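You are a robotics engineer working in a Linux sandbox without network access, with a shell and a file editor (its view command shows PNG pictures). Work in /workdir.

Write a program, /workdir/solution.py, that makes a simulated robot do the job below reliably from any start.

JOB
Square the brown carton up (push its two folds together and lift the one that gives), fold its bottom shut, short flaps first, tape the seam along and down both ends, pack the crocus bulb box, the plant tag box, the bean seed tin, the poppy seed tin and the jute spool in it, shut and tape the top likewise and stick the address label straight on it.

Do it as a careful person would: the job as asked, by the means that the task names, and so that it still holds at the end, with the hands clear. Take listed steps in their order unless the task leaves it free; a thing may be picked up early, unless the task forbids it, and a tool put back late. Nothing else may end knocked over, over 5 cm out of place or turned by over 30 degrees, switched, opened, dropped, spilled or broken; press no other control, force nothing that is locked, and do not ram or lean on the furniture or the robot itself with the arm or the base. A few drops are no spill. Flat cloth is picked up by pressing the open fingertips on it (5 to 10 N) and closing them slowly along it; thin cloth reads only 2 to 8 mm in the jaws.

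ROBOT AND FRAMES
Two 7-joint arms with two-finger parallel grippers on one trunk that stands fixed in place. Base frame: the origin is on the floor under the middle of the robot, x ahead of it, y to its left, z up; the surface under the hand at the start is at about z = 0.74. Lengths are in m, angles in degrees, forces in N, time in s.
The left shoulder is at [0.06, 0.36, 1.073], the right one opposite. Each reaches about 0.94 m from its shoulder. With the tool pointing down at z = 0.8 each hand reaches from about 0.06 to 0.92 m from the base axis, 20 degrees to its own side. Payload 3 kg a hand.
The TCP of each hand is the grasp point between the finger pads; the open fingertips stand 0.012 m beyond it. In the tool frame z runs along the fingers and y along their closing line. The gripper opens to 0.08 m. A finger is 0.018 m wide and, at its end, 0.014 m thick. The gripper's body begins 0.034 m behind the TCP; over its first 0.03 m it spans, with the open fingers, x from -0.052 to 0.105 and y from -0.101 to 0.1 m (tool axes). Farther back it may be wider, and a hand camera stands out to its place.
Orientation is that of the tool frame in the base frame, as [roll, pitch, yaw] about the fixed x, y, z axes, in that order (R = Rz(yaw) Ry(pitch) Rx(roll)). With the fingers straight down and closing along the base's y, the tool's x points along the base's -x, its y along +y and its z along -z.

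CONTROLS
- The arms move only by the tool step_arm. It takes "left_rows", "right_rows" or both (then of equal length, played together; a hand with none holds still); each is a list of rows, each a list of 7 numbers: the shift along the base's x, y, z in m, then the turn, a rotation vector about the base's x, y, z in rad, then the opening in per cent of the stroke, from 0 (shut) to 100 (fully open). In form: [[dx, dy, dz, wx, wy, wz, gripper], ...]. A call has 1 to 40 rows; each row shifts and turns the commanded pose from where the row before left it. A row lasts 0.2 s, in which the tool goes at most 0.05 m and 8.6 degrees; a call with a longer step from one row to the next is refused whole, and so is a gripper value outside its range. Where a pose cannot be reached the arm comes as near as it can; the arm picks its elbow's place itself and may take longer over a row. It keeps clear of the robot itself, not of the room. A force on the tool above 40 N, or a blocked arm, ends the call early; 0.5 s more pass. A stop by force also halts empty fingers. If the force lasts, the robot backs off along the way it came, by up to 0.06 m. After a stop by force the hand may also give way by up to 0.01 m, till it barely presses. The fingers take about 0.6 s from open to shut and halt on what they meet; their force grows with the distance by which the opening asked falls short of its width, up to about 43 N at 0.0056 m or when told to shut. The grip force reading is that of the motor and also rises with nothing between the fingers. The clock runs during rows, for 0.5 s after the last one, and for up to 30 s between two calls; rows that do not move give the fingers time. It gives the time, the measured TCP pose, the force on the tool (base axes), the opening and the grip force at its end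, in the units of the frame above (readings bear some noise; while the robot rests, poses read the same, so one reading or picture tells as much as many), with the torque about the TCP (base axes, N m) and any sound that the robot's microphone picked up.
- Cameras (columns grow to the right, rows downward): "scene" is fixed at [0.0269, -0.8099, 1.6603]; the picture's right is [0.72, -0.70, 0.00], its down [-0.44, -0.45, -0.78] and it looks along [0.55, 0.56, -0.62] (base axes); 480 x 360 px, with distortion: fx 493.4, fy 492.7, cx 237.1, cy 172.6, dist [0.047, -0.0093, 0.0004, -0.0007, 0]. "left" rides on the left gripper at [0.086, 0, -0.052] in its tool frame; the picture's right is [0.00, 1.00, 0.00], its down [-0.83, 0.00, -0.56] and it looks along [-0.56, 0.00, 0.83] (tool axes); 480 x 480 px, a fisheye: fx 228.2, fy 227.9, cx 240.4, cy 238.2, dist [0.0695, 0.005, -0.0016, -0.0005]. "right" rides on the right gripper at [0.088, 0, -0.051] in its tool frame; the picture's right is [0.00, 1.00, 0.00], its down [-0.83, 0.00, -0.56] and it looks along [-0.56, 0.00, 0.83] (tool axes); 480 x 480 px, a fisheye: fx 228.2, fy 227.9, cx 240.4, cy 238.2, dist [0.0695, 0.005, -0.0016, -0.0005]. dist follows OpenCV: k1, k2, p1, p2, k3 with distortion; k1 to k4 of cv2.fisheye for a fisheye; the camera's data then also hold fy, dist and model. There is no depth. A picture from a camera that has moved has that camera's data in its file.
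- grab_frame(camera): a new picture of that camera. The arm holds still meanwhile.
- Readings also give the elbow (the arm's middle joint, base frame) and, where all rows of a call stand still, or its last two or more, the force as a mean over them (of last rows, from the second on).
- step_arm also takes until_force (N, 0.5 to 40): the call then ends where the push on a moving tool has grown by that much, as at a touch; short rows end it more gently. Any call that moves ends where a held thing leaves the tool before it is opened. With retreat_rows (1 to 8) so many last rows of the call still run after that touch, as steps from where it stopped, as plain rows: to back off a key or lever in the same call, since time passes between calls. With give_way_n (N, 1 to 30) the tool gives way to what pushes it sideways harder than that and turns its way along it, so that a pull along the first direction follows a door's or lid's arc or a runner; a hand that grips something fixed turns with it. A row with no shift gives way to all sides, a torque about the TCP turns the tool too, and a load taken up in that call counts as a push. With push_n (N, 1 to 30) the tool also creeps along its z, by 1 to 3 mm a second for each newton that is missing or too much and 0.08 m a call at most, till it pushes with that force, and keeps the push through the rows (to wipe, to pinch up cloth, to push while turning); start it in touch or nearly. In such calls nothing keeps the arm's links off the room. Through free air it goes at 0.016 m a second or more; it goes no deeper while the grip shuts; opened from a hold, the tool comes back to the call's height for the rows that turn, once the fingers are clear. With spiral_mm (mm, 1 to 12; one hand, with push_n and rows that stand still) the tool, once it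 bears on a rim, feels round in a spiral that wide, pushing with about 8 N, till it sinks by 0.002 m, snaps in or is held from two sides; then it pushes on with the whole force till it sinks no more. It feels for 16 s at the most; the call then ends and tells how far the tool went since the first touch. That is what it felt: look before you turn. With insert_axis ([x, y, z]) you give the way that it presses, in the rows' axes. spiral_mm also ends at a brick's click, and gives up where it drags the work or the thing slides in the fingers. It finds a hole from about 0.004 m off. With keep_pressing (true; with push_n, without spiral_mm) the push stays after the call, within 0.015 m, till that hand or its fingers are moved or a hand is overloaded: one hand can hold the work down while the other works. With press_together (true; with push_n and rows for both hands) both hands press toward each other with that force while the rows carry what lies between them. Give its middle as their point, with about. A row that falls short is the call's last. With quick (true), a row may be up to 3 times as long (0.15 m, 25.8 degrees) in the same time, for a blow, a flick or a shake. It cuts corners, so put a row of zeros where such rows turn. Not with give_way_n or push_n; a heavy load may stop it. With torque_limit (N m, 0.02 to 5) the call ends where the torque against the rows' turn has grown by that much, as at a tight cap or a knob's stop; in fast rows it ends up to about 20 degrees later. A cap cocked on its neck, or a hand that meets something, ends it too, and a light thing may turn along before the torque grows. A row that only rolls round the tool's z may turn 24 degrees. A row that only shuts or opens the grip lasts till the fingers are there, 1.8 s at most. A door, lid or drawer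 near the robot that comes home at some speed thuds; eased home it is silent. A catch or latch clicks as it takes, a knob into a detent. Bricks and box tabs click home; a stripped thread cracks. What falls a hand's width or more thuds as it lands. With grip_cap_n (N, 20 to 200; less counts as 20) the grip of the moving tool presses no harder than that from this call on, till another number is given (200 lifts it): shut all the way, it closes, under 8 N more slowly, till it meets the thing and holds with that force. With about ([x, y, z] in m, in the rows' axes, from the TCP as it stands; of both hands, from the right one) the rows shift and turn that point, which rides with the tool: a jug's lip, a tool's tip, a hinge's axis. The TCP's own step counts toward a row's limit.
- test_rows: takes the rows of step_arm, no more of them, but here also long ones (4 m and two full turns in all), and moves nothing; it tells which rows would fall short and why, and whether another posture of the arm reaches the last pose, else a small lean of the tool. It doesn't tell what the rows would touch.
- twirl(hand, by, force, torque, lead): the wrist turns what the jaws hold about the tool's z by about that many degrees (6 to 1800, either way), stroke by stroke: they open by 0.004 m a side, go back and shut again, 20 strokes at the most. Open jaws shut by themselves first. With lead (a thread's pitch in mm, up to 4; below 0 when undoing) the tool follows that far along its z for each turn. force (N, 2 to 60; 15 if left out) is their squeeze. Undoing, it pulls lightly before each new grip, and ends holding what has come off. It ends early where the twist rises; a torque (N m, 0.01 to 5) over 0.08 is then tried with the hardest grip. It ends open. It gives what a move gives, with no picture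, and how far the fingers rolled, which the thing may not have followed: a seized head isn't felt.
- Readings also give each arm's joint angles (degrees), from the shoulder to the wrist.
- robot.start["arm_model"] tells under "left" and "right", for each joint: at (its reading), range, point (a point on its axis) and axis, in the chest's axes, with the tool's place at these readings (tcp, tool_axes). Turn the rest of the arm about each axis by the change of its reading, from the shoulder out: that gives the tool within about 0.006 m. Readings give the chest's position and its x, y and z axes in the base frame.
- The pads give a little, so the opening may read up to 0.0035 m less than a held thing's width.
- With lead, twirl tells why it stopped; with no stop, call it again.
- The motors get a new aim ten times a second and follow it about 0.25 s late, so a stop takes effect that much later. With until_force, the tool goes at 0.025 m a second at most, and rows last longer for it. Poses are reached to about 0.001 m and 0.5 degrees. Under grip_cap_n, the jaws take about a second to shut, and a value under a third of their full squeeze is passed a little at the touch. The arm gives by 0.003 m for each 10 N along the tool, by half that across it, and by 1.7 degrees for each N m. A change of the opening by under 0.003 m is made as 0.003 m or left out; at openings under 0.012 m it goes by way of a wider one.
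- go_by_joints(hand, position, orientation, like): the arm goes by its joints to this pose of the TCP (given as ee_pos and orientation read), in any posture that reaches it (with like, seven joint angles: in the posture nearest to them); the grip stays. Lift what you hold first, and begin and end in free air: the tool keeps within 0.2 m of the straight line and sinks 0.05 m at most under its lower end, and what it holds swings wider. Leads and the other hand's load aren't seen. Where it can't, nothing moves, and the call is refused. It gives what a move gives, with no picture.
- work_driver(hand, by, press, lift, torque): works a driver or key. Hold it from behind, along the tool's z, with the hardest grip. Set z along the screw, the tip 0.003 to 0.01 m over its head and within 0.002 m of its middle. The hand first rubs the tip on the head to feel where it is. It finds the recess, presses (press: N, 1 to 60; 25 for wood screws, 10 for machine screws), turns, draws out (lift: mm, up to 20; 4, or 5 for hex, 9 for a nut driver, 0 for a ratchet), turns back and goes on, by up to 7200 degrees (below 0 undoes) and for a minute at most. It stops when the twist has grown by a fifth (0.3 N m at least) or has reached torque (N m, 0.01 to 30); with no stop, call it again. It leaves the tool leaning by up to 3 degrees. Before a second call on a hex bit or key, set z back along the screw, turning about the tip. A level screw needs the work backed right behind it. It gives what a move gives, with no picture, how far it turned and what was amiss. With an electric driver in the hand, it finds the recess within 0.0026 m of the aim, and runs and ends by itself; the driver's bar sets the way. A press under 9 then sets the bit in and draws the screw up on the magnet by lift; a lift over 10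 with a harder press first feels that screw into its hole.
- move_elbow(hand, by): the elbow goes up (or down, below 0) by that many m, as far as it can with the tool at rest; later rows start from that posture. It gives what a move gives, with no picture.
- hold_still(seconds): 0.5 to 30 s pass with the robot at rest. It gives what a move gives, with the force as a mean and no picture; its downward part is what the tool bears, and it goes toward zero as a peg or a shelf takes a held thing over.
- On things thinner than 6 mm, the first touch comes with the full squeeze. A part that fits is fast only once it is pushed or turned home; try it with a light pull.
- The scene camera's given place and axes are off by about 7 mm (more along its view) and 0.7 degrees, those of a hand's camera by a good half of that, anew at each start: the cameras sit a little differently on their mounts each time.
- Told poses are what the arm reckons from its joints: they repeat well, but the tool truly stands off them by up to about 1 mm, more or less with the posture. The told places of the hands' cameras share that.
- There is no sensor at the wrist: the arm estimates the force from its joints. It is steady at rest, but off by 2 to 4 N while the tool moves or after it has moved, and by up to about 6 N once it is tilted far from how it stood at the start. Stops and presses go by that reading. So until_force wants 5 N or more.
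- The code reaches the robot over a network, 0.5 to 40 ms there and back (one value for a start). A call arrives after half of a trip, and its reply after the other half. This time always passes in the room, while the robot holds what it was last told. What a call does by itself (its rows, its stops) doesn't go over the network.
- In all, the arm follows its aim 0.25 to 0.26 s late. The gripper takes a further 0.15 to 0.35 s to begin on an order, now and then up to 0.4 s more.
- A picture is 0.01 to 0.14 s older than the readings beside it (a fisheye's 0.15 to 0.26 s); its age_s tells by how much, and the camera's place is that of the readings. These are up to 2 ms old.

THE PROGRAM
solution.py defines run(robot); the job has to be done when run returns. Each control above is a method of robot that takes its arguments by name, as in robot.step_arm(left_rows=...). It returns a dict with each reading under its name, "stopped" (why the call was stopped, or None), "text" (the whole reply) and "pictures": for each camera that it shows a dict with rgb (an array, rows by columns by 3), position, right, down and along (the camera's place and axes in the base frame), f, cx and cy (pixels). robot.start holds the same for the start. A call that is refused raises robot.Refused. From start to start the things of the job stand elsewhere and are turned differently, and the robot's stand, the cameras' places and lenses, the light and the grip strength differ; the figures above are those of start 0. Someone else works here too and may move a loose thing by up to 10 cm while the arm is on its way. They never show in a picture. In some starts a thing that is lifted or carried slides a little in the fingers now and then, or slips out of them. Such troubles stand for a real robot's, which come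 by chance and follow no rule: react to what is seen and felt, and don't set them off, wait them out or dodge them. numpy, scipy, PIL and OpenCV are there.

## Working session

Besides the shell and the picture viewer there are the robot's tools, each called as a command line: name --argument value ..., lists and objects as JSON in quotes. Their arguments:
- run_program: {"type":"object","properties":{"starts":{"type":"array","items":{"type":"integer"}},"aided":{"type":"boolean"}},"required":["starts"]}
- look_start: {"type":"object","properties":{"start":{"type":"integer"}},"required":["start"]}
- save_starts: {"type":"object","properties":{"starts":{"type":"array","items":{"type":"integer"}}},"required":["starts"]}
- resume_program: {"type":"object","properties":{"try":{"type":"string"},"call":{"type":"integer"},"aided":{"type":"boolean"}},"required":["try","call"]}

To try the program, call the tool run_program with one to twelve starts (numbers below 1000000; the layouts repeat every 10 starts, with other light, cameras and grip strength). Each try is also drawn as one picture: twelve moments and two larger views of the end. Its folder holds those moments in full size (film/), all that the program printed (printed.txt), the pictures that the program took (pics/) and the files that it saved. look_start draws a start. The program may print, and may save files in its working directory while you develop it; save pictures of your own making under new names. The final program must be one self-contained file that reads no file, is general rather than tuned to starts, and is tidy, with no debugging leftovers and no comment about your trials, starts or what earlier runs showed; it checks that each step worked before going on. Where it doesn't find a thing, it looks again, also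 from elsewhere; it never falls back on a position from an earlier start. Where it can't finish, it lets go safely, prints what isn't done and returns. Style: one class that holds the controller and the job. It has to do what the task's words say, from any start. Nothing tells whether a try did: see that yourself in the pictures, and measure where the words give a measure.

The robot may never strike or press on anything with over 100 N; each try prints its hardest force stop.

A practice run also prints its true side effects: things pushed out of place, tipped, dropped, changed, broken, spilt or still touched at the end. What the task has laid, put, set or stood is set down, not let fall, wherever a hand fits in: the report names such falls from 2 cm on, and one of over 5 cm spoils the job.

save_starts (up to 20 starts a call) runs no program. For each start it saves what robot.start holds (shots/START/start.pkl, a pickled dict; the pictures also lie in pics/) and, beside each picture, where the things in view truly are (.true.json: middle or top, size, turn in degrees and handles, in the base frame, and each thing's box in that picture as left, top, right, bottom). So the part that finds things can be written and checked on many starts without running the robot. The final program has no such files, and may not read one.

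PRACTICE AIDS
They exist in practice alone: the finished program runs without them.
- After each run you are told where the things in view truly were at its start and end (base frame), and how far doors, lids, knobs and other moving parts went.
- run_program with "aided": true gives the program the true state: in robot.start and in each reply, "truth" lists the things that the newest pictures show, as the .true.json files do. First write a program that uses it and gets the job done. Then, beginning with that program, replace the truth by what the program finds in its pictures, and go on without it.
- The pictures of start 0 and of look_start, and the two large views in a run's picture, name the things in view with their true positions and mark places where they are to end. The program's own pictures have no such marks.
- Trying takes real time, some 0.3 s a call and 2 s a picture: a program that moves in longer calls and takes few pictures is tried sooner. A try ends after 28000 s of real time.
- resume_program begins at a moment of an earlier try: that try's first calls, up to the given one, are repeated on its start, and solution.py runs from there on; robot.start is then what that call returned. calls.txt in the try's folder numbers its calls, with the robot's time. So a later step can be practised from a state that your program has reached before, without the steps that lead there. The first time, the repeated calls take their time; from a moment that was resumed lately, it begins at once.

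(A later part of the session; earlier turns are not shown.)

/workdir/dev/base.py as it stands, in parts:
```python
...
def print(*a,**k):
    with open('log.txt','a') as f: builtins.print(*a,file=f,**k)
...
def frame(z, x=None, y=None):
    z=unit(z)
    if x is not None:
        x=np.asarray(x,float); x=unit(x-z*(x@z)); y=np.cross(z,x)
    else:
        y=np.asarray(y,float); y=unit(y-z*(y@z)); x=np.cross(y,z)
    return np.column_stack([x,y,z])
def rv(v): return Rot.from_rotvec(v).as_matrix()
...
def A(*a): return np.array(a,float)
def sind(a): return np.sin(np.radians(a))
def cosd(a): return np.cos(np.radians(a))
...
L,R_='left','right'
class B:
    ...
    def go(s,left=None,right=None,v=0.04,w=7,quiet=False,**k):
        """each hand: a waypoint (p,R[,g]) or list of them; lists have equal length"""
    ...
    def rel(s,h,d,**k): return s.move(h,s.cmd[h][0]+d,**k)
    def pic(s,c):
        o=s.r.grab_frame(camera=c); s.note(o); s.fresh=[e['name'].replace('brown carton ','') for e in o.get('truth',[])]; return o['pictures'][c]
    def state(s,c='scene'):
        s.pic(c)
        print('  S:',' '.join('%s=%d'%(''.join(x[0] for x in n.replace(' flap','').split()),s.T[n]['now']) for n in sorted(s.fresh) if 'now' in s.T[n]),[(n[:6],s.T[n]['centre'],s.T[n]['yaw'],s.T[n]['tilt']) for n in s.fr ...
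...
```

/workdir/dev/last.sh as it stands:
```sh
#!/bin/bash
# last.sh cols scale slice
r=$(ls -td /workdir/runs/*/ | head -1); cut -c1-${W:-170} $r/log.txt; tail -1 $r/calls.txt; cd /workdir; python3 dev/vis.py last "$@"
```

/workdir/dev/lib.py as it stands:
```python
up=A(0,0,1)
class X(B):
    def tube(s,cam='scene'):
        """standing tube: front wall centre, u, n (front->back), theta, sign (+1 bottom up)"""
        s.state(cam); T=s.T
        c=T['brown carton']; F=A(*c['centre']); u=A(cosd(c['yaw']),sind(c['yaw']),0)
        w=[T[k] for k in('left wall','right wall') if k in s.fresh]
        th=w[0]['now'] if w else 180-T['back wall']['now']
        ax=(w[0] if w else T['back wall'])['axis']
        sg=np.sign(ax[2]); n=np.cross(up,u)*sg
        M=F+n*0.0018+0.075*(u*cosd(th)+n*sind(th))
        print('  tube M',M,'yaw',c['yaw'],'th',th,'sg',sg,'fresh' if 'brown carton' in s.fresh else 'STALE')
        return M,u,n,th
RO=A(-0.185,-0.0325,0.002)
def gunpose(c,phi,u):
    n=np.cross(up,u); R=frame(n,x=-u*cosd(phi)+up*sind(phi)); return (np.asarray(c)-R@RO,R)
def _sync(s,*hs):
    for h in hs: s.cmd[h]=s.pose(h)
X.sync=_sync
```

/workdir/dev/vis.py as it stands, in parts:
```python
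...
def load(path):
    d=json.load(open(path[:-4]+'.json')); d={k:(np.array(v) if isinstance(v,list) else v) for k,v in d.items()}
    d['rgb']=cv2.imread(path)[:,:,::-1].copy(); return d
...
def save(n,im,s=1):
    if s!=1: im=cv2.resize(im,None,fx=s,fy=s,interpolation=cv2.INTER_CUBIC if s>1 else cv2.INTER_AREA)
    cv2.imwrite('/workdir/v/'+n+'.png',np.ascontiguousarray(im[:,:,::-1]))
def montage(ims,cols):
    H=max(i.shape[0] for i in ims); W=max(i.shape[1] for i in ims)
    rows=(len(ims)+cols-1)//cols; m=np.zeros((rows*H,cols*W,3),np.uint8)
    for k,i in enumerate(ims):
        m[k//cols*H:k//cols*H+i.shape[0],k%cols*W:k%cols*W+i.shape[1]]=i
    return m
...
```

View /workdir/v/m.png

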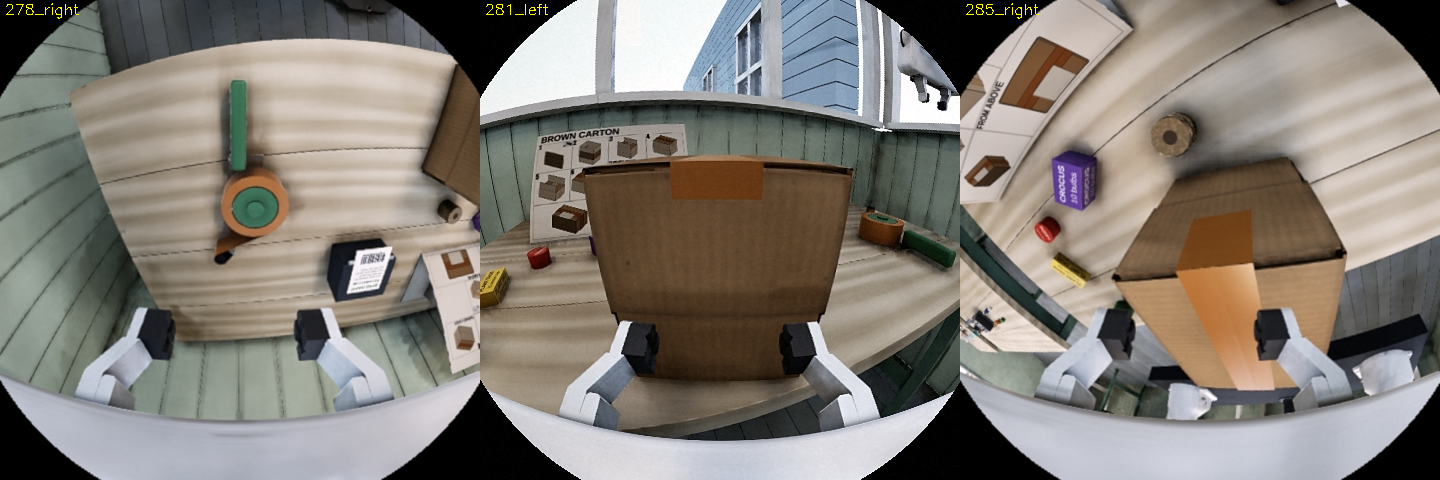

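```bash
cd /workdir
cat > dev/lay.py <<'E'
import json,glob,numpy as np,cv2
from vis import montage,save
def things(k):
    T={}
    for f in glob.glob('/workdir/shots/%d/pics/*.true.json'%k):
        for t in json.load(open(f))['things']: T[t['name']]=t
    return T
if __name__=='__main__':
  ims=[]
  for k in range(10):
    T={**things(k+10),**things(k)}; im=np.full((260,440,3),255,np.uint8); s=380
    P=lambda p:(int((0.42-p[1])*s),int((1.12-p[0])*s))
    for x in np.arange(0.5,1.11,0.1): cv2.line(im,P((x,1)),P((x,-1)),(220,220,220)); cv2.putText(im,'%.1f'%x,(0,P((x,0))[1]),0,0.3,(0,0,0))
    for y in np.arange(-0.7,0.41,0.1): cv2.line(im,P((0.4,y)),P((1.2,y)),(220,220,220) if abs(y)>0.01 else (120,120,120))
    def rect(c,sz,yaw,col):
        a=np.radians(yaw); e=np.array([np.cos(a),np.sin(a)]); f=np.array([-e[1],e[0]])
        cv2.polylines(im,[np.array([P(np.array(c[:2])+e*i*sz[0]/2+f*j*sz[1]/2) for i,j in((1,1),(1,-1),(-1,-1),(-1,1))])],True,col,2)
    for n,col in(('crocus bulb box',(150,0,200)),('plant tag box',(220,200,0)),('bean seed tin',(0,150,0)),('poppy seed tin',(255,0,0)),('jute spool',(100,60,0)),('address label',(0,0,0)),('green tape gun',(0,200,200)),('label feeder',(0,0,120)),('carton leaflet',(90,90,90))):
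        if n in T: rect(T[n]['centre'],T[n]['size'],T[n]['yaw'],col)
    c=T['brown carton']; a=np.radians(c['yaw']); rect(np.array(c['centre'][:2])+0.075*np.array([np.cos(a),np.sin(a)]),(0.37,0.25),c['yaw'],(200,130,60))
    cv2.putText(im,str(k),(200,20),0,0.7,(0,0,0),2); ims.append(im)
  save('m',montage(ims,3))
E
cd dev; python3 lay.py
```

```text
Traceback (most recent call last):
  File "/workdir/dev/lay.py", line 20, in <module>
    c=T['brown carton']; a=np.radians(c['yaw']); rect(np.array(c['centre'][:2])+0.075*np.array([np.cos(a),np.sin(a)]),(0.37,0.25),c['yaw'],(200,130,60))
      ~^^^^^^^^^^^^^^^^
KeyError: 'brown carton'
```

View /workdir/v/m.png

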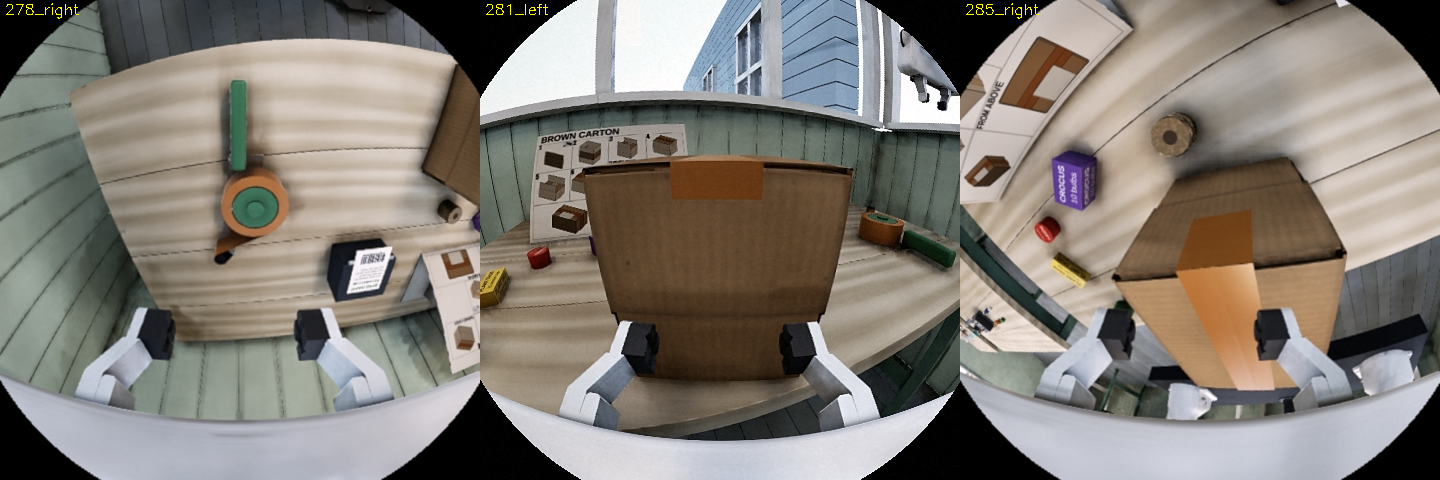

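```bash
cd /workdir/dev; python3 - <<'E'
s=open('lay.py').read()
s=s.replace("    return T\n","""    if 'brown carton' not in T and 'brown carton inside' in T:
        c=T['brown carton inside']; a=np.radians(c['yaw']); T['brown carton']=dict(centre=[c['top'][0]-0.044*np.sin(a),c['top'][1]+0.044*np.cos(a),0.742],yaw=c['yaw'])
    return T
""")
open('lay.py','w').write(s)
E
python3 lay.py
```

```text
(no output)
```

View /workdir/v/m.png

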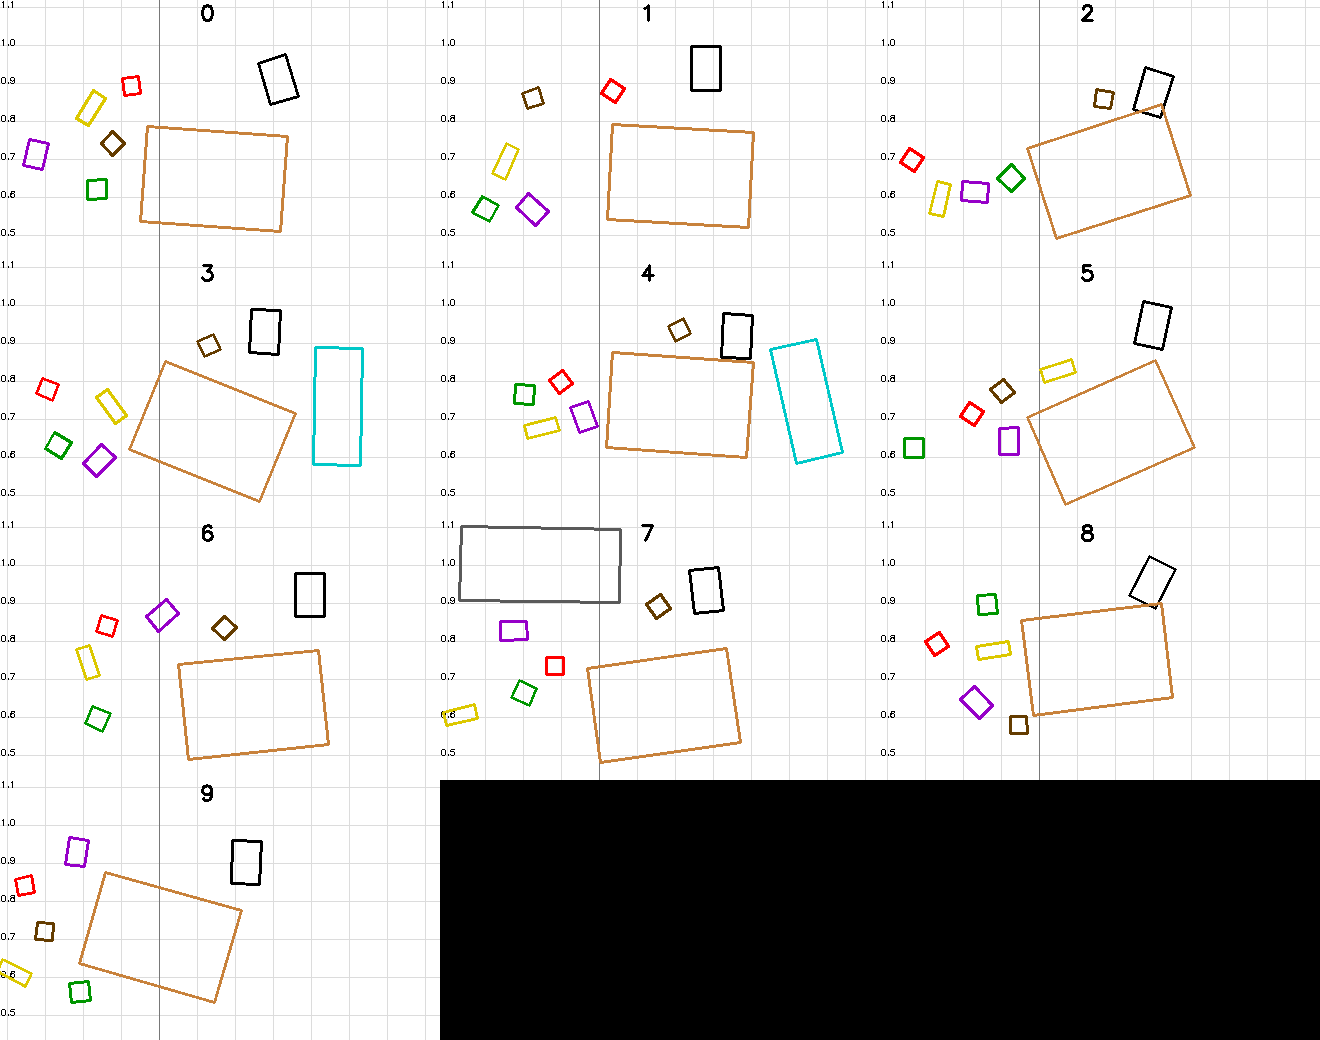

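```bash
cd /workdir
cat > dev/e1.py <<'E'
def run(robot):
    b=X(robot); Z=0.74
    M,u,n,th=b.tube(); O=A(M[0],M[1],Z)
    def hand(s,P,pitch,off,g=70):
        w=s*n; a=rv(n*np.radians(pitch))@up
        R=frame(-(a+w),x=w); c=P+w*(0.0785+off)
        return (c-R@A(-0.009,0,0.012),R,g)
    def both(P,pitch,off): return hand(1,P,pitch,off),hand(-1,P,pitch,off)
    def path(pts,**k):
        x=[both(*p) for p in pts]; b.go([a for a,c in x],[c for a,c in x],**k)
    def quarter(P0,p0,P1,half0,half1):
        """half: offsets (back, front, below, above) of the outline from the contact"""
        path([(P0+up*0.03,p0,0.04),(P0,p0,0.02)]); b.state()
        path([(P0,p0,-0.006)],v=0.005); b.state()
        pts=[]
        for t in np.linspace(0,1,10):
            a=90*t; low=half0*cosd(a)+half1*sind(a)
            P=P0+(P1-P0)*t; P[2]=Z+low+0.012+0.04*sind(2*a); pts.append((P,p0+a,-0.006))
        path(pts[:1],v=0.005); b.state(); path(pts[1:5],v=0.012,w=5); b.state(); path(pts[5:],v=0.012,w=5); b.state()
        path([(P1,p0+90,-0.006)],v=0.004); b.state()
        path([(P1,p0+90,0.03)],v=0.008); b.state()
    b.rel(R_,up*0.1-n*0.2,quiet=True)
    path([(O+up*0.25,-20,0.08)])
    P0=O+up*0.115; P1=O+up*0.1135
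    quarter(P0,-45,P1,0.115,0.1135)
    path([(P1+up*0.03,0,0.04)])
    P0=P1+up*0.02-0.012*u; P1=O+up*0.0775+0.02*u
    quarter(P0,-55,P1,0.1335,0.0775)
    path([(P1+up*0.15,0,0.08)]); b.state(L)
E
cat dev/base.py dev/lib.py dev/e1.py > solution.py
```

```text
(no output)
```

resume_program --try "031_start6" --call 235 --aided true

```text
start 6: the program ran to its end; ended at 300 s after 13 calls; force stops 1, the hardest at 53 N; side effects: none; picture: runs/032_start6/film.png
truly, at the start (base frame, m): brown carton middle [0.626, -0.173, 0.742], turned -84.0 degrees; crocus bulb box middle [0.869, -0.008, 0.76], turned -49.0 degrees; brown carton inside top [0.582, -0.178, 0.818], turned -84.0 degrees; plant tag box middle [0.745, 0.189, 0.752], turned 18.0 degrees; bean seed tin middle [0.597, 0.163, 0.756], turned 68.0 degrees; poppy seed tin middle [0.841, 0.138, 0.754], turned 164.0 degrees; jute spool middle [0.836, -0.171, 0.76], turned 46.0 degrees; address label middle [0.922, -0.396, 0.815], turned -90.0 degrees; brown carton back bottom flap middle [0.554, -0.332, 0.751], turned to 0.0 degrees (shut 90.0, open 0.0); brown carton front bottom flap middle [0.538, -0.183, 0.742], turned to 0.0 degrees (shut 90.0, open 0.0); brown carton left bottom flap middle [0.538, -0.147, 0.748], turned to 0.0 degrees (shut 90.0, open 0.0); brown carton back wall middle [0.642, -0.322, 0.751], turned to 178.0 degrees (shut 90.0, open 0.0); brown carton left top flap middle [0.707, -0.129, 0.748], turned to 0.0 degrees (shut 90.0, open 0.0); brown carton left wall middle [0.622, -0.138, 0.748], turned to 2.0 degrees (shut 90.0, open 0.0); brown carton right wall middle [0.646, -0.357, 0.744], turned to 2.0 degrees (shut 90.0, open 0.0); brown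 carton front top flap middle [0.714, -0.163, 0.742], turned to 0.0 degrees (shut 90.0, open 0.0)
truly, at the end (base frame, m): brown carton middle [0.592, -0.229, 0.866], turned -18.0 degrees; crocus bulb box middle [0.869, -0.008, 0.76], turned -49.0 degrees; plant tag box middle [0.745, 0.189, 0.752], turned 18.0 degrees; bean seed tin middle [0.597, 0.163, 0.756], turned 68.0 degrees; jute spool middle [0.836, -0.171, 0.76], turned 46.0 degrees; address label middle [0.922, -0.396, 0.815], turned -90.0 degrees; brown carton back bottom flap middle [0.629, -0.12, 0.917], turned to 90.3 degrees (shut 90.0, open 0.0); brown carton back wall middle [0.641, -0.084, 0.866], turned to 90.1 degrees (shut 90.0, open 0.0); brown carton front bottom flap middle [0.604, -0.193, 0.917], turned to 90.2 degrees (shut 90.0, open 0.0); brown carton right wall middle [0.723, -0.192, 0.866], turned to 89.9 degrees (shut 90.0, open 0.0); brown carton left bottom flap middle [0.547, -0.133, 0.913], turned to 89.9 degrees (shut 90.0, open 0.0); brown carton back top flap middle [0.641, -0.084, 0.778], turned to 1.4 degrees (shut 90.0, open 0.0); brown carton front top flap middle [0.593, -0.229, 0.778], turned to 0.9 degrees (shut 90.0, open 0.0); brown carton right top flap middle [0.723, -0.192, 0.782], turned to -0.0 degrees (shut 90.0, open 0.0); brown carton left wall middle [0.511, -0.121, 0.866], turned to 89.9 degrees (shut 90.0, open 0.0); label feeder middle [0.948, -0.396, 0.777], turned -90.0 degrees
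truly, parts that move: brown carton back bottom flap turns from 90 (shut) to 0 (open) degrees: 0 at the start, 0 to 90.3 on the way, 90.3 at the end; brown carton front bottom flap turns from 90 (shut) to 0 (open) degrees: 0 at the start, 0 to 90.3 on the way, 90.2 at the end; brown carton left bottom flap turns from 90 (shut) to 0 (open) degrees: 0 at the start, 0 to 90 on the way, 89.9 at the end; brown carton back wall turns from 90 (shut) to 0 (open) degrees: 178 at the start, 90.1 to 178 on the way, 90.1 at the end; brown carton left top flap turns from 90 (shut) to 0 (open) degrees: 0 at the start, -0.1 to 0 on the way, -0.1 at the end; brown carton left wall turns from 90 (shut) to 0 (open) degrees: 2 at the start, 2 to 89.9 on the way, 89.9 at the end; brown carton right wall turns from 90 (shut) to 0 (open) degrees: 2 at the start, 2 to 89.9 on the way, 89.9 at the end; brown carton front top flap turns from 90 (shut) to 0 (open) degrees: 0 at the start, 0 to 1.6 on the way, 0.9 at the end
```

```bash
cd /workdir; W=135 dev/last.sh 4 0.7 ' -12:'
```

```text
  S: bb=90 bt=1 bw=90 fb=90 ft=1 rb=90 rt=0 rw=89 [('brown ', [0.637, -0.243, 0.866], -16.0, 90)]
  tube M [ 0.6583 -0.1692  0.866 ] yaw -16.0 th 89.9 sg 1.0 fresh
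l t 290.6 [ 0.7043 -0.0026  0.9923] e [-1.1 -0.2  0.3] 0.4 F [-0.4, 1.1, 1.9] w 0.0559 [-33, 66, 74, 97, -26, 35, -84]
r t 290.6 [ 0.6085 -0.3339  0.9935] e [-1.3  1.7  1.5] 0.3 F [0.0, 1.9, 1.4] w 0.0559 [-92, 47, 87, 142, -9, 14, -90]
l t 292.1 [ 0.6881 -0.059   0.8566] e [0.  0.8 0.1] 0.2 F [-1.0, 0.3, 3.1] w 0.0559 [-22, 79, 60, 99, -41, -1, -96]
r t 292.1 [ 0.6244 -0.2759  0.8572] e [-1.2  1.9  0.7] 0.3 F [0.6, 2.9, 0.5] w 0.0559 [-61, 61, 56, 141, -20, -30, -109]
  S: bb=90 bt=1 bw=90 fb=90 ft=1 lb=90 lw=89 rb=90 [('brown ', [0.637, -0.243, 0.866], -16.0, 90)]
l t 293.9 [ 0.6844 -0.0776  0.8566] e [3.5 7.2 0.1] 0.6 F [3.1, 11.1, 1.8] w 0.0559 [-19, 78, 58, 98, -40, -3, -94]
r t 293.9 [ 0.6316 -0.2571  0.8576] e [-1.2 -4.3  1.1] 0.5 F [-2.1, -9.5, 0.3] w 0.0559 [-57, 60, 56, 140, -16, -32, -110]
  S: bb=90 bt=1 bw=90 fb=90 ft=1 lb=90 lw=89 rb=90 [('brown ', [0.637, -0.241, 0.866], -16.0, 90)]
l t 295.1 [ 0.6836 -0.0779  0.8684] e [ 2.7  6.9 -0.1] 0.6 F [5.2, 11.4, 3.6] w 0.0559 [-19, 76, 58, 98, -40, -3, -93]
r t 295.1 [ 0.6316 -0.2576  0.8702] e [-1.2 -4.8  1.7] 0.5 F [-2.8, -9.8, 0.7] w 0.0559 [-58, 59, 57, 141, -16, -32, -109]
  S: bb=90 bt=1 bw=90 fb=90 ft=1 lb=90 lw=89 rb=90 [('brown ', [0.637, -0.242, 0.866], -16.0, 90)]
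l t 297.6 [ 0.6854 -0.0788  0.9551] e [3.2 6.4 0.5] 0.5 F [3.7, 10.9, 0.2] w 0.0559 [-18, 67, 67, 84, -20, 45, -75]
r t 297.6 [ 0.6326 -0.2558  0.9559] e [-1.4 -2.7  1.3] 0.7 F [-3.4, -9.3, 0.6] w 0.0559 [-72, 44, 76, 133, 3, 20, -85]
  S: bb=90 bt=0 bw=90 fb=90 ft=1 lw=89 rb=89 rw=89 [('brown ', [0.618, -0.236, 0.893], -17.0, 90)]
   !! ['left hand out of reach, approached as far as the arm can: row 8 (row 8: the arm is stretched; short by 0.003 m and 1.0 degrees)
   ABORT stopped in row 8 (right hand): the force on the tool passed its limit at 53 N (the readings are from after the stop); the comm
  S: bb=90 bt=1 bw=90 fb=90 ft=0 lb=89 rb=89 rw=89 [('brown ', [0.592, -0.229, 0.866], -18.0, 90)]
248 299.6 s grab_frame
/workdir/runs/032_start6 ['287_right', '288_scene', '292_scene', '294_scene', '296_scene', '298_scene', '300_scene']
```

View /workdir/v/m.png

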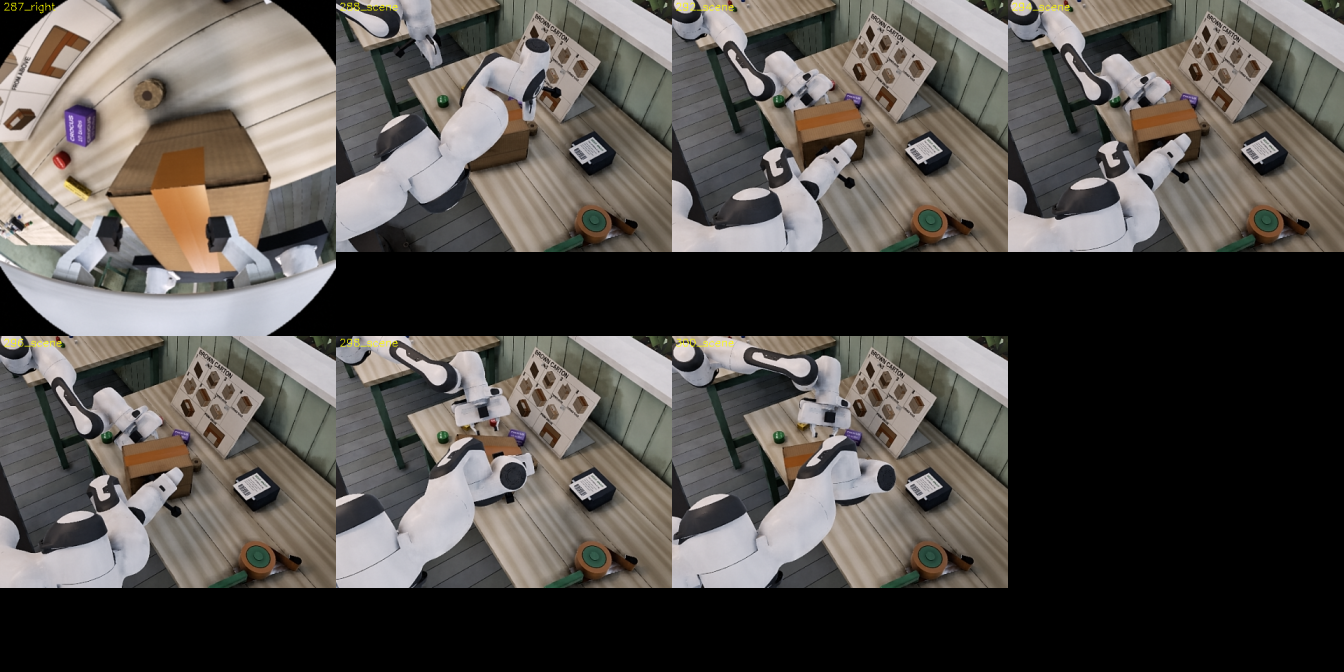

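```bash
cd /workdir; grep -h -E '!!|ABORT' runs/032_start6/log.txt; python3 - <<'E'
import sys; sys.path.insert(0,'dev')
from vis import *
ims=[cv2.resize(load('runs/032_start6/pics/%s_scene.png'%n)['rgb'][60:280,110:330],None,fx=2.2,fy=2.2,interpolation=cv2.INTER_CUBIC) for n in (294,296,298)]
save('m',montage(ims,3))
E
```

```text
   !! ['left hand out of reach, approached as far as the arm can: row 8 (row 8: the arm is stretched; short by 0.003 m and 1.0 degrees)', 'stopped in row 8 (right hand): the force on the tool passed its limit at 53 N (the readings are from after the stop); the commanded pose is now the measured one']
   ABORT stopped in row 8 (right hand): the force on the tool passed its limit at 53 N (the readings are from after the stop); the commanded pose is now the measured one
```

View /workdir/v/m.png

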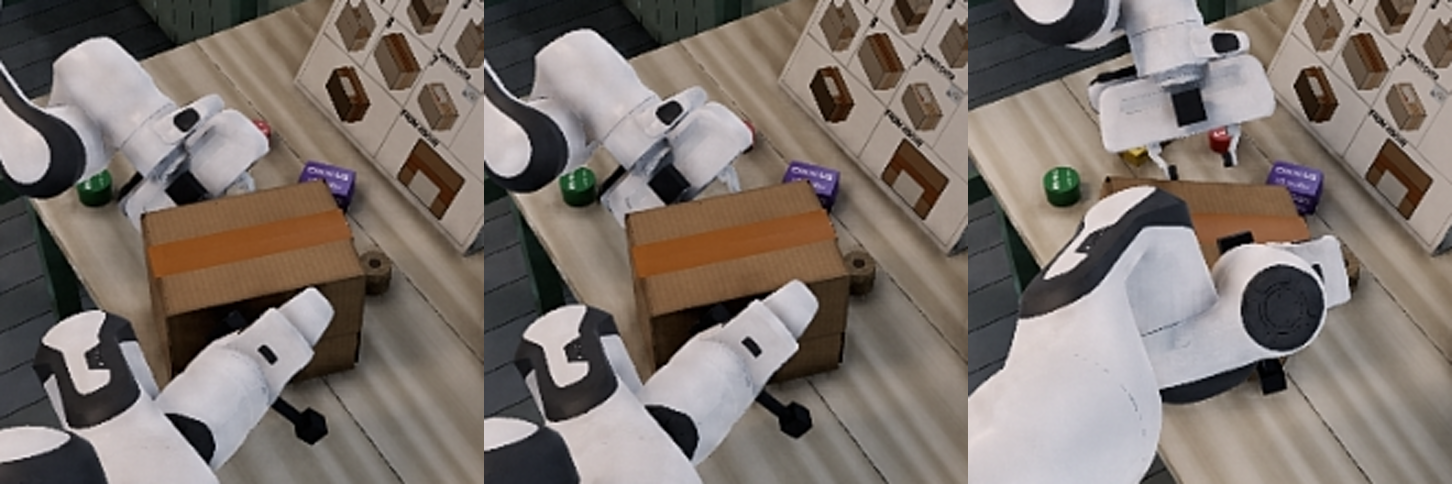

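```bash
cd /workdir; cat > dev/e1.py <<'E'
def run(robot):
    b=X(robot); Z=0.74
    M,u,n,th=b.tube(); O=A(M[0],M[1],Z)
    def hand(s,P,tilt,off,g=70):
        w=s*n; R=frame(-(up*cosd(tilt)+w*sind(tilt)),x=w-up); c=P+w*(0.0785+off)
        return (c-R@A(-0.009,0,0.012),R,g)
    def both(P,tilt,off): return hand(1,P,tilt,off),hand(-1,P,tilt,off)
    def path(pts,**k):
        x=[both(*p) for p in pts]; b.go([a for a,c in x],[c for a,c in x],**k)
    def z():
        b.pic('scene'); print('    t',b.last['time'],b.T['brown carton']['centre'],'brown carton' in b.fresh)
    b.rel(R_,up*0.1-n*0.2,quiet=True)
    path([(O+up*0.25,45,0.08)],quiet=True)
    P=O+up*0.125
    for tilt,off in((45,-0.006),(45,-0.012),(60,-0.006)):
        path([(P,tilt,0.02)],quiet=True); path([(P,tilt,off)],v=0.005)
        path([(P+up*0.025,tilt,off)],v=0.012); z()
        for i in range(2): b.last=robot.hold_still(seconds=1); z()
        path([(P,tilt,off)],v=0.006,quiet=True); path([(P,tilt,0.02)],v=0.01,quiet=True)
    b.pic(L)
E
cat dev/base.py dev/lib.py dev/e1.py > solution.py
```

```text
(no output)
```

resume_program --try "031_start6" --call 235 --aided true

```text
start 6: the program ran to its end; ended at 320 s after 34 calls; force stops 0; side effects: none; picture: runs/033_start6/film.png
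truly, at the start (base frame, m): brown carton middle [0.626, -0.173, 0.742], turned -84.0 degrees; crocus bulb box middle [0.869, -0.008, 0.76], turned -49.0 degrees; brown carton inside top [0.582, -0.178, 0.818], turned -84.0 degrees; plant tag box middle [0.745, 0.189, 0.752], turned 18.0 degrees; bean seed tin middle [0.597, 0.163, 0.756], turned 68.0 degrees; poppy seed tin middle [0.841, 0.138, 0.754], turned 164.0 degrees; jute spool middle [0.836, -0.171, 0.76], turned 46.0 degrees; address label middle [0.922, -0.396, 0.815], turned -90.0 degrees; brown carton back bottom flap middle [0.554, -0.332, 0.751], turned to 0.0 degrees (shut 90.0, open 0.0); brown carton front bottom flap middle [0.538, -0.183, 0.742], turned to 0.0 degrees (shut 90.0, open 0.0); brown carton left bottom flap middle [0.538, -0.147, 0.748], turned to 0.0 degrees (shut 90.0, open 0.0); brown carton back wall middle [0.642, -0.322, 0.751], turned to 178.0 degrees (shut 90.0, open 0.0); brown carton left top flap middle [0.707, -0.129, 0.748], turned to 0.0 degrees (shut 90.0, open 0.0); brown carton left wall middle [0.622, -0.138, 0.748], turned to 2.0 degrees (shut 90.0, open 0.0); brown carton right wall middle [0.646, -0.357, 0.744], turned to 2.0 degrees (shut 90.0, open 0.0); brown carton front top flap middle [0.714, -0.163, 0.742], turned to 0.0 degrees (shut 90.0, open 0.0)
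truly, at the end (base frame, m): brown carton middle [0.637, -0.243, 0.866], turned -16.0 degrees; crocus bulb box middle [0.869, -0.008, 0.76], turned -49.0 degrees; brown carton inside top [0.658, -0.169, 0.911], turned -16.0 degrees; bean seed tin middle [0.597, 0.163, 0.756], turned 68.0 degrees; jute spool middle [0.836, -0.171, 0.76], turned 46.0 degrees; address label middle [0.922, -0.396, 0.815], turned -90.0 degrees; brown carton back wall middle [0.679, -0.096, 0.866], turned to 90.1 degrees (shut 90.0, open 0.0); brown carton back bottom flap middle [0.669, -0.132, 0.917], turned to 90.2 degrees (shut 90.0, open 0.0); brown carton front bottom flap middle [0.647, -0.207, 0.917], turned to 90.2 degrees (shut 90.0, open 0.0); brown carton front top flap middle [0.637, -0.243, 0.778], turned to 1.1 degrees (shut 90.0, open 0.0); brown carton back top flap middle [0.679, -0.096, 0.778], turned to 1.2 degrees (shut 90.0, open 0.0); brown carton left bottom flap middle [0.587, -0.149, 0.913], turned to 89.9 degrees (shut 90.0, open 0.0); brown carton right bottom flap middle [0.729, -0.19, 0.913], turned to 89.9 degrees (shut 90.0, open 0.0); brown carton left wall middle [0.551, -0.138, 0.866], turned to 89.9 degrees (shut 90.0, open 0.0); brown carton left top flap middle [0.551, -0.138, 0.782], turned to -0.1 degrees (shut 90.0, open 0.0); brown carton right top flap middle [0.766, -0.2, 0.782], turned to 0.0 degrees (shut 90.0, open 0.0)
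truly, parts that move: brown carton back bottom flap turns from 90 (shut) to 0 (open) degrees: 0 at the start, 0 to 90.3 on the way, 90.2 at the end; brown carton front bottom flap turns from 90 (shut) to 0 (open) degrees: 0 at the start, 0 to 90.3 on the way, 90.2 at the end; brown carton left bottom flap turns from 90 (shut) to 0 (open) degrees: 0 at the start, 0 to 90 on the way, 89.9 at the end; brown carton back wall turns from 90 (shut) to 0 (open) degrees: 178 at the start, 90.1 to 178 on the way, 90.1 at the end; brown carton left top flap turns from 90 (shut) to 0 (open) degrees: 0 at the start, -0.1 to 0 on the way, -0.1 at the end; brown carton left wall turns from 90 (shut) to 0 (open) degrees: 2 at the start, 2 to 89.9 on the way, 89.9 at the end; brown carton right wall turns from 90 (shut) to 0 (open) degrees: 2 at the start, 2 to 89.9 on the way, 89.9 at the end; brown carton front top flap turns from 90 (shut) to 0 (open) degrees: 0 at the start, 0 to 1.5 on the way, 1.1 at the end
```

```bash
cd /workdir; W=135 dev/last.sh 4 0.7 ' -2:'
```

```text
  S: bb=90 bt=1 bw=90 fb=90 lb=90 rb=90 rt=0 rw=89 [('brown ', [0.637, -0.243, 0.866], -16.0, 90)]
  tube M [ 0.6583 -0.1692  0.866 ] yaw -16.0 th 89.9 sg 1.0 fresh
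l t 293.6 [ 0.6865 -0.0795  0.8674] e [4.1 5.7 0.3] 0.5 F [2.5, 11.7, 1.9] w 0.0559 [-13, 74, 62, 79, -19, 46, -77]
r t 293.6 [ 0.6333 -0.2587  0.8675] e [-0.9 -5.5  0.4] 0.4 F [-2.5, -10.4, 0.2] w 0.0559 [-63, 52, 64, 130, -2, 17, -84]
l t 294.7 [ 0.6863 -0.0798  0.8922] e [3.9 5.4 0.1] 0.5 F [4.1, 10.8, 2.5] w 0.0559 [-14, 72, 63, 80, -18, 47, -76]
r t 294.7 [ 0.634  -0.2587  0.892 ] e [-0.2 -5.5 -0.1] 0.4 F [-2.9, -10.3, 0.1] w 0.0559 [-65, 50, 67, 130, -1, 19, -83]
    t 294.7 [0.637, -0.242, 0.866] True
    t 296.3 [0.637, -0.242, 0.866] True
    t 297.9 [0.637, -0.242, 0.866] True
l t 303.2 [ 0.6879 -0.0792  0.868 ] e [ 7.2 11.8  0.9] 0.6 F [4.8, 21.8, 2.8] w 0.0559 [-13, 74, 61, 78, -18, 46, -78]
r t 303.2 [ 0.6351 -0.2581  0.8672] e [ -0.8 -10.7   0.1] 0.5 F [-6.1, -22.1, 0.8] w 0.0559 [-63, 52, 64, 129, -3, 18, -84]
l t 304.4 [ 0.6879 -0.0793  0.8921] e [ 7.2 11.7 -0. ] 0.7 F [4.3, 23.0, 2.5] w 0.0559 [-14, 72, 62, 79, -18, 47, -77]
r t 304.4 [ 0.6354 -0.2583  0.8926] e [ -0.5 -10.9   0.5] 0.6 F [-6.1, -20.1, 0.1] w 0.0559 [-65, 50, 67, 130, -2, 20, -83]
    t 304.4 [0.637, -0.242, 0.866] True
    t 305.9 [0.637, -0.242, 0.866] True
    t 307.5 [0.637, -0.242, 0.866] True
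l t 313.2 [ 0.6864 -0.0796  0.864 ] e [4.  5.6 0.8] 0.4 F [0.5, 11.5, 0.4] w 0.0559 [-18, 84, 69, 78, -13, 45, -87]
r t 313.2 [ 0.6337 -0.2591  0.8629] e [-0.5 -5.9 -0.3] 0.2 F [-3.0, -9.3, 1.1] w 0.0559 [-71, 69, 68, 129, -3, 18, -94]
l t 314.4 [ 0.6865 -0.0798  0.8883] e [4.1 5.4 0.1] 0.4 F [0.4, 11.4, 0.9] w 0.0559 [-19, 82, 70, 80, -13, 45, -86]
r t 314.4 [ 0.6342 -0.2594  0.8876] e [-0.  -6.2 -0.6] 0.2 F [-2.9, -9.2, 0.0] w 0.0559 [-72, 67, 71, 130, -2, 19, -92]
    t 314.4 [0.637, -0.243, 0.866] True
    t 315.9 [0.637, -0.243, 0.866] True
    t 317.5 [0.637, -0.243, 0.866] True
269 320.2 s grab_frame
/workdir/runs/033_start6 ['319_scene', '322_left']
```

```bash
cd /workdir
cat > dev/e1.py <<'E'
def run(robot):
    b=X(robot); Z=0.74
    M,u,n,th=b.tube(); O=A(M[0],M[1],Z)
    def hand(s,P,tilt,off,g):
        w=s*n; R=frame(-(up*cosd(tilt)+w*sind(tilt)),x=w-up); c=P+w*(0.0785+off)
        return (c-R@A(-0.009,0,0.012),R,g)
    def both(P,tilt,off,g): return hand(1,P,tilt,off,g),hand(-1,P,tilt,off,g)
    def path(pts,**k):
        x=[both(*p) for p in pts]; b.go([a for a,c in x],[c for a,c in x],**k)
    def z():
        b.pic('scene'); print('    t',b.last['time'],b.T['brown carton']['centre'],'brown carton' in b.fresh)
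    b.rel(R_,up*0.1-n*0.2,quiet=True)
    path([(O+up*0.25,45,0.08,70)],quiet=True)
    P=O+up*0.14
    for tilt,g,d in((45,70,u*0.015),(45,0,up*0.02),(90,70,up*0.02),(90,0,up*0.02)):
        off=-0.006
        path([(P,tilt,0.02,g)],quiet=True); path([(P,tilt,off,g)],v=0.005)
        path([(P+d,tilt,off,g)],v=0.01); z()
        path([(P,tilt,off,g)],v=0.006,quiet=True); path([(P,tilt,0.02,g)],v=0.01,quiet=True)
    b.pic(L)
E
cat dev/base.py dev/lib.py dev/e1.py > solution.py
```

```text
(no output)
```

resume_program --try "031_start6" --call 235 --aided true

```text
start 6: the program ran to its end; ended at 317 s after 28 calls; force stops 0; side effects: none; picture: runs/034_start6/film.png
truly, at the start (base frame, m): brown carton middle [0.626, -0.173, 0.742], turned -84.0 degrees; crocus bulb box middle [0.869, -0.008, 0.76], turned -49.0 degrees; brown carton inside top [0.582, -0.178, 0.818], turned -84.0 degrees; plant tag box middle [0.745, 0.189, 0.752], turned 18.0 degrees; bean seed tin middle [0.597, 0.163, 0.756], turned 68.0 degrees; poppy seed tin middle [0.841, 0.138, 0.754], turned 164.0 degrees; jute spool middle [0.836, -0.171, 0.76], turned 46.0 degrees; address label middle [0.922, -0.396, 0.815], turned -90.0 degrees; brown carton back bottom flap middle [0.554, -0.332, 0.751], turned to 0.0 degrees (shut 90.0, open 0.0); brown carton front bottom flap middle [0.538, -0.183, 0.742], turned to 0.0 degrees (shut 90.0, open 0.0); brown carton left bottom flap middle [0.538, -0.147, 0.748], turned to 0.0 degrees (shut 90.0, open 0.0); brown carton back wall middle [0.642, -0.322, 0.751], turned to 178.0 degrees (shut 90.0, open 0.0); brown carton left top flap middle [0.707, -0.129, 0.748], turned to 0.0 degrees (shut 90.0, open 0.0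); brown carton left wall middle [0.622, -0.138, 0.748], turned to 2.0 degrees (shut 90.0, open 0.0); brown carton right wall middle [0.646, -0.357, 0.744], turned to 2.0 degrees (shut 90.0, open 0.0); brown carton front top flap middle [0.714, -0.163, 0.742], turned to 0.0 degrees (shut 90.0, open 0.0)
truly, at the end (base frame, m): brown carton middle [0.637, -0.244, 0.866], turned -16.0 degrees; crocus bulb box middle [0.869, -0.008, 0.76], turned -49.0 degrees; brown carton inside top [0.659, -0.17, 0.911], turned -16.0 degrees; plant tag box middle [0.745, 0.189, 0.752], turned 18.0 degrees; bean seed tin middle [0.597, 0.163, 0.756], turned 68.0 degrees; jute spool middle [0.836, -0.171, 0.76], turned 46.0 degrees; address label middle [0.922, -0.396, 0.815], turned -90.0 degrees; brown carton back wall middle [0.68, -0.096, 0.866], turned to 90.2 degrees (shut 90.0, open 0.0); brown carton front bottom flap middle [0.648, -0.207, 0.917], turned to 90.2 degrees (shut 90.0, open 0.0); brown carton back bottom flap middle [0.669, -0.133, 0.917], turned to 90.2 degrees (shut 90.0, open 0.0); brown carton back top flap middle [0.68, -0.097, 0.778], turned to 1.1 degrees (shut 90.0, open 0.0); brown carton front top flap middle [0.637, -0.243, 0.778], turned to 0.8 degrees (shut 90.0, open 0.0); brown carton left bottom flap middle [0.588, -0.149, 0.913], turned to 89.9 degrees (shut 90.0, open 0.0); brown carton right bottom flap middle [0.729, -0.19, 0.913], turned to 89.9 degrees (shut 90.0, open 0.0); brown carton left wall middle [0.551, -0.139, 0.866], turned to 89.8 degrees (shut 90.0, open 0.0); brown carton left top flap middle [0.551, -0.139, 0.782], turned to -0.1 degrees (shut 90.0, open 0.0)
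truly, parts that move: brown carton back bottom flap turns from 90 (shut) to 0 (open) degrees: 0 at the start, 0 to 90.3 on the way, 90.2 at the end; brown carton front bottom flap turns from 90 (shut) to 0 (open) degrees: 0 at the start, 0 to 90.3 on the way, 90.2 at the end; brown carton left bottom flap turns from 90 (shut) to 0 (open) degrees: 0 at the start, 0 to 90 on the way, 89.9 at the end; brown carton back wall turns from 90 (shut) to 0 (open) degrees: 178 at the start, 90.1 to 178 on the way, 90.2 at the end; brown carton left top flap turns from 90 (shut) to 0 (open) degrees: 0 at the start, -0.1 to 0 on the way, -0.1 at the end; brown carton left wall turns from 90 (shut) to 0 (open) degrees: 2 at the start, 2 to 89.9 on the way, 89.8 at the end; brown carton right wall turns from 90 (shut) to 0 (open) degrees: 2 at the start, 2 to 89.9 on the way, 89.9 at the end; brown carton front top flap turns from 90 (shut) to 0 (open) degrees: 0 at the start, 0 to 1.5 on the way, 0.8 at the end
```

```bash
cd /workdir; W=135 dev/last.sh 4 0.7 ' -2:'
```

```text
  S: bb=90 bt=1 bw=90 fb=90 lb=90 rb=90 rt=0 rw=89 [('brown ', [0.637, -0.243, 0.866], -16.0, 90)]
  tube M [ 0.6583 -0.1692  0.866 ] yaw -16.0 th 89.9 sg 1.0 fresh
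l t 293.6 [ 0.6865 -0.0796  0.8821] e [ 4.1  5.6 -0. ] 0.5 F [2.1, 10.5, 1.4] w 0.0559 [-14, 73, 62, 79, -18, 46, -77]
r t 293.6 [ 0.6337 -0.2589  0.8829] e [-0.5 -5.7  0.8] 0.4 F [-2.5, -9.2, 0.4] w 0.0559 [-64, 51, 66, 130, -2, 19, -84]
l t 294.5 [ 0.7002 -0.0837  0.8819] e [ 3.4  5.7 -0.2] 0.5 F [2.5, 10.5, 2.0] w 0.0559 [-11, 74, 62, 74, -18, 49, -78]
r t 294.5 [ 0.6484 -0.2628  0.8829] e [-0.2 -5.5  0.8] 0.4 F [-2.2, -8.8, 0.3] w 0.0559 [-63, 51, 65, 127, -2, 20, -84]
    t 294.5 [0.637, -0.242, 0.866] True
l t 299.9 [ 0.6869 -0.0796  0.8818] e [ 4.5  5.6 -0.3] 0.7 F [1.8, 11.7, 0.3] w 0.0 [-14, 72, 62, 79, -18, 46, -77]
r t 299.9 [ 0.634  -0.2588  0.8833] e [-0.2 -5.6  1.2] 0.6 F [-2.8, -10.6, 0.1] w 0.0 [-64, 51, 66, 130, -2, 18, -83]
l t 300.8 [ 0.687  -0.0802  0.9023] e [4.6 5.  0.2] 0.7 F [2.6, 12.1, 1.7] w 0.0 [-14, 71, 63, 80, -17, 47, -76]
r t 300.8 [ 0.6334 -0.2589  0.9023] e [-0.8 -5.7  0.2] 0.6 F [-4.1, -10.0, 1.0] w 0.0 [-66, 49, 69, 130, -1, 20, -82]
    t 300.8 [0.637, -0.243, 0.866] True
l t 307.0 [ 0.6861 -0.0818  0.8713] e [4.5 6.2 0.3] 0.2 F [2.4, 12.2, 3.0] w 0.0559 [-16, 89, 66, 71, 25, 56, -117]
r t 307.0 [ 0.6343 -0.2561  0.8714] e [-0.7 -5.7  0.4] 0.3 F [-3.9, -10.3, 1.9] w 0.0557 [-77, 89, 70, 124, 20, 30, -125]
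l t 307.9 [ 0.6858 -0.0818  0.8899] e [ 4.2  6.2 -1.1] 0.3 F [2.3, 13.1, 1.7] w 0.0559 [-16, 85, 64, 73, 30, 57, -118]
r t 307.9 [ 0.6343 -0.2564  0.8904] e [-0.7 -6.  -0.6] 0.4 F [-3.2, -9.8, -0.7] w 0.0557 [-77, 86, 71, 125, 25, 30, -127]
    t 307.9 [0.639, -0.243, 0.885] True
l t 313.8 [ 0.6864 -0.0821  0.8706] e [ 4.8  5.9 -0.4] 0.4 F [0.6, 13.7, 1.9] w 0.0 [-15, 87, 63, 71, 29, 57, -119]
r t 313.8 [ 0.6342 -0.2562  0.8712] e [-0.8 -5.8  0.2] 0.4 F [-3.5, -10.3, 1.2] w 0.0 [-76, 86, 69, 124, 27, 31, -130]
l t 314.8 [ 0.6863 -0.0822  0.8896] e [ 4.7  5.8 -1.4] 0.4 F [2.2, 12.2, 1.3] w 0.0 [-16, 85, 64, 73, 30, 56, -118]
r t 314.8 [ 0.634  -0.2561  0.8906] e [-1.  -5.7 -0.4] 0.5 F [-3.2, -10.6, -1.3] w 0.0 [-77, 85, 71, 125, 27, 31, -128]
    t 314.8 [0.639, -0.243, 0.886] True
263 317.3 s grab_frame
/workdir/runs/034_start6 ['313_scene', '316_left']
```

```bash
cd /workdir
cat >> dev/lib.py <<'E'
def quarter(b,O,u,n,s0,h0,s1,h1,g):
    def hand(s,P,roll,off):
        w=s*n; R=frame(-w,x=rv(n*np.radians(roll))@up)
        return (P+w*(0.0785+0.012+off),R,g)
    def path(pts,**k):
        x=[(hand(1,*p),hand(-1,*p)) for p in pts]; b.go([a for a,c in x],[c for a,c in x],**k)
    P0=O+s0*u+h0*up; P1=O+s1*u+h1*up
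    path([(P0+up*0.03,-90,0.04),(P0,-90,0.02)],quiet=True)
    path([(P0,-90,-0.006)],v=0.005)
    pts=[]
    for t in np.linspace(0,1,10):
        a=90*t; P=P0+(P1-P0)*t; P[2]=O[2]+h0*cosd(a)+h1*sind(a)+0.012; pts.append((P,a-90,-0.006))
    path(pts[:5],v=0.012,w=5); b.state(); path(pts[5:],v=0.012,w=5); b.state()
    path([(P1,0,-0.006)],v=0.004)
    path([(P1,0,0.03)],v=0.008,quiet=True); b.state()
    path([(P1+up*0.05,0,0.04)],quiet=True)
E
cat > dev/e1.py <<'E'
def run(robot):
    b=X(robot); Z=0.74
    M,u,n,th=b.tube(); O=A(M[0],M[1],Z)
    b.rel(R_,up*0.1-n*0.2,quiet=True)
    b.go((O+up*0.25+n*0.16,frame(-n-up,x=-u)),(O+up*0.25-n*0.16,frame(n-up,x=-u)))
    quarter(b,O,u,n,0,0.15,0.06,0.1135,25)
    quarter(b,O,u,n,-0.045,0.16,0.0465,0.135,60)
    b.state(L)
E
cat dev/base.py dev/lib.py dev/e1.py > solution.py
```

```text
(no output)
```

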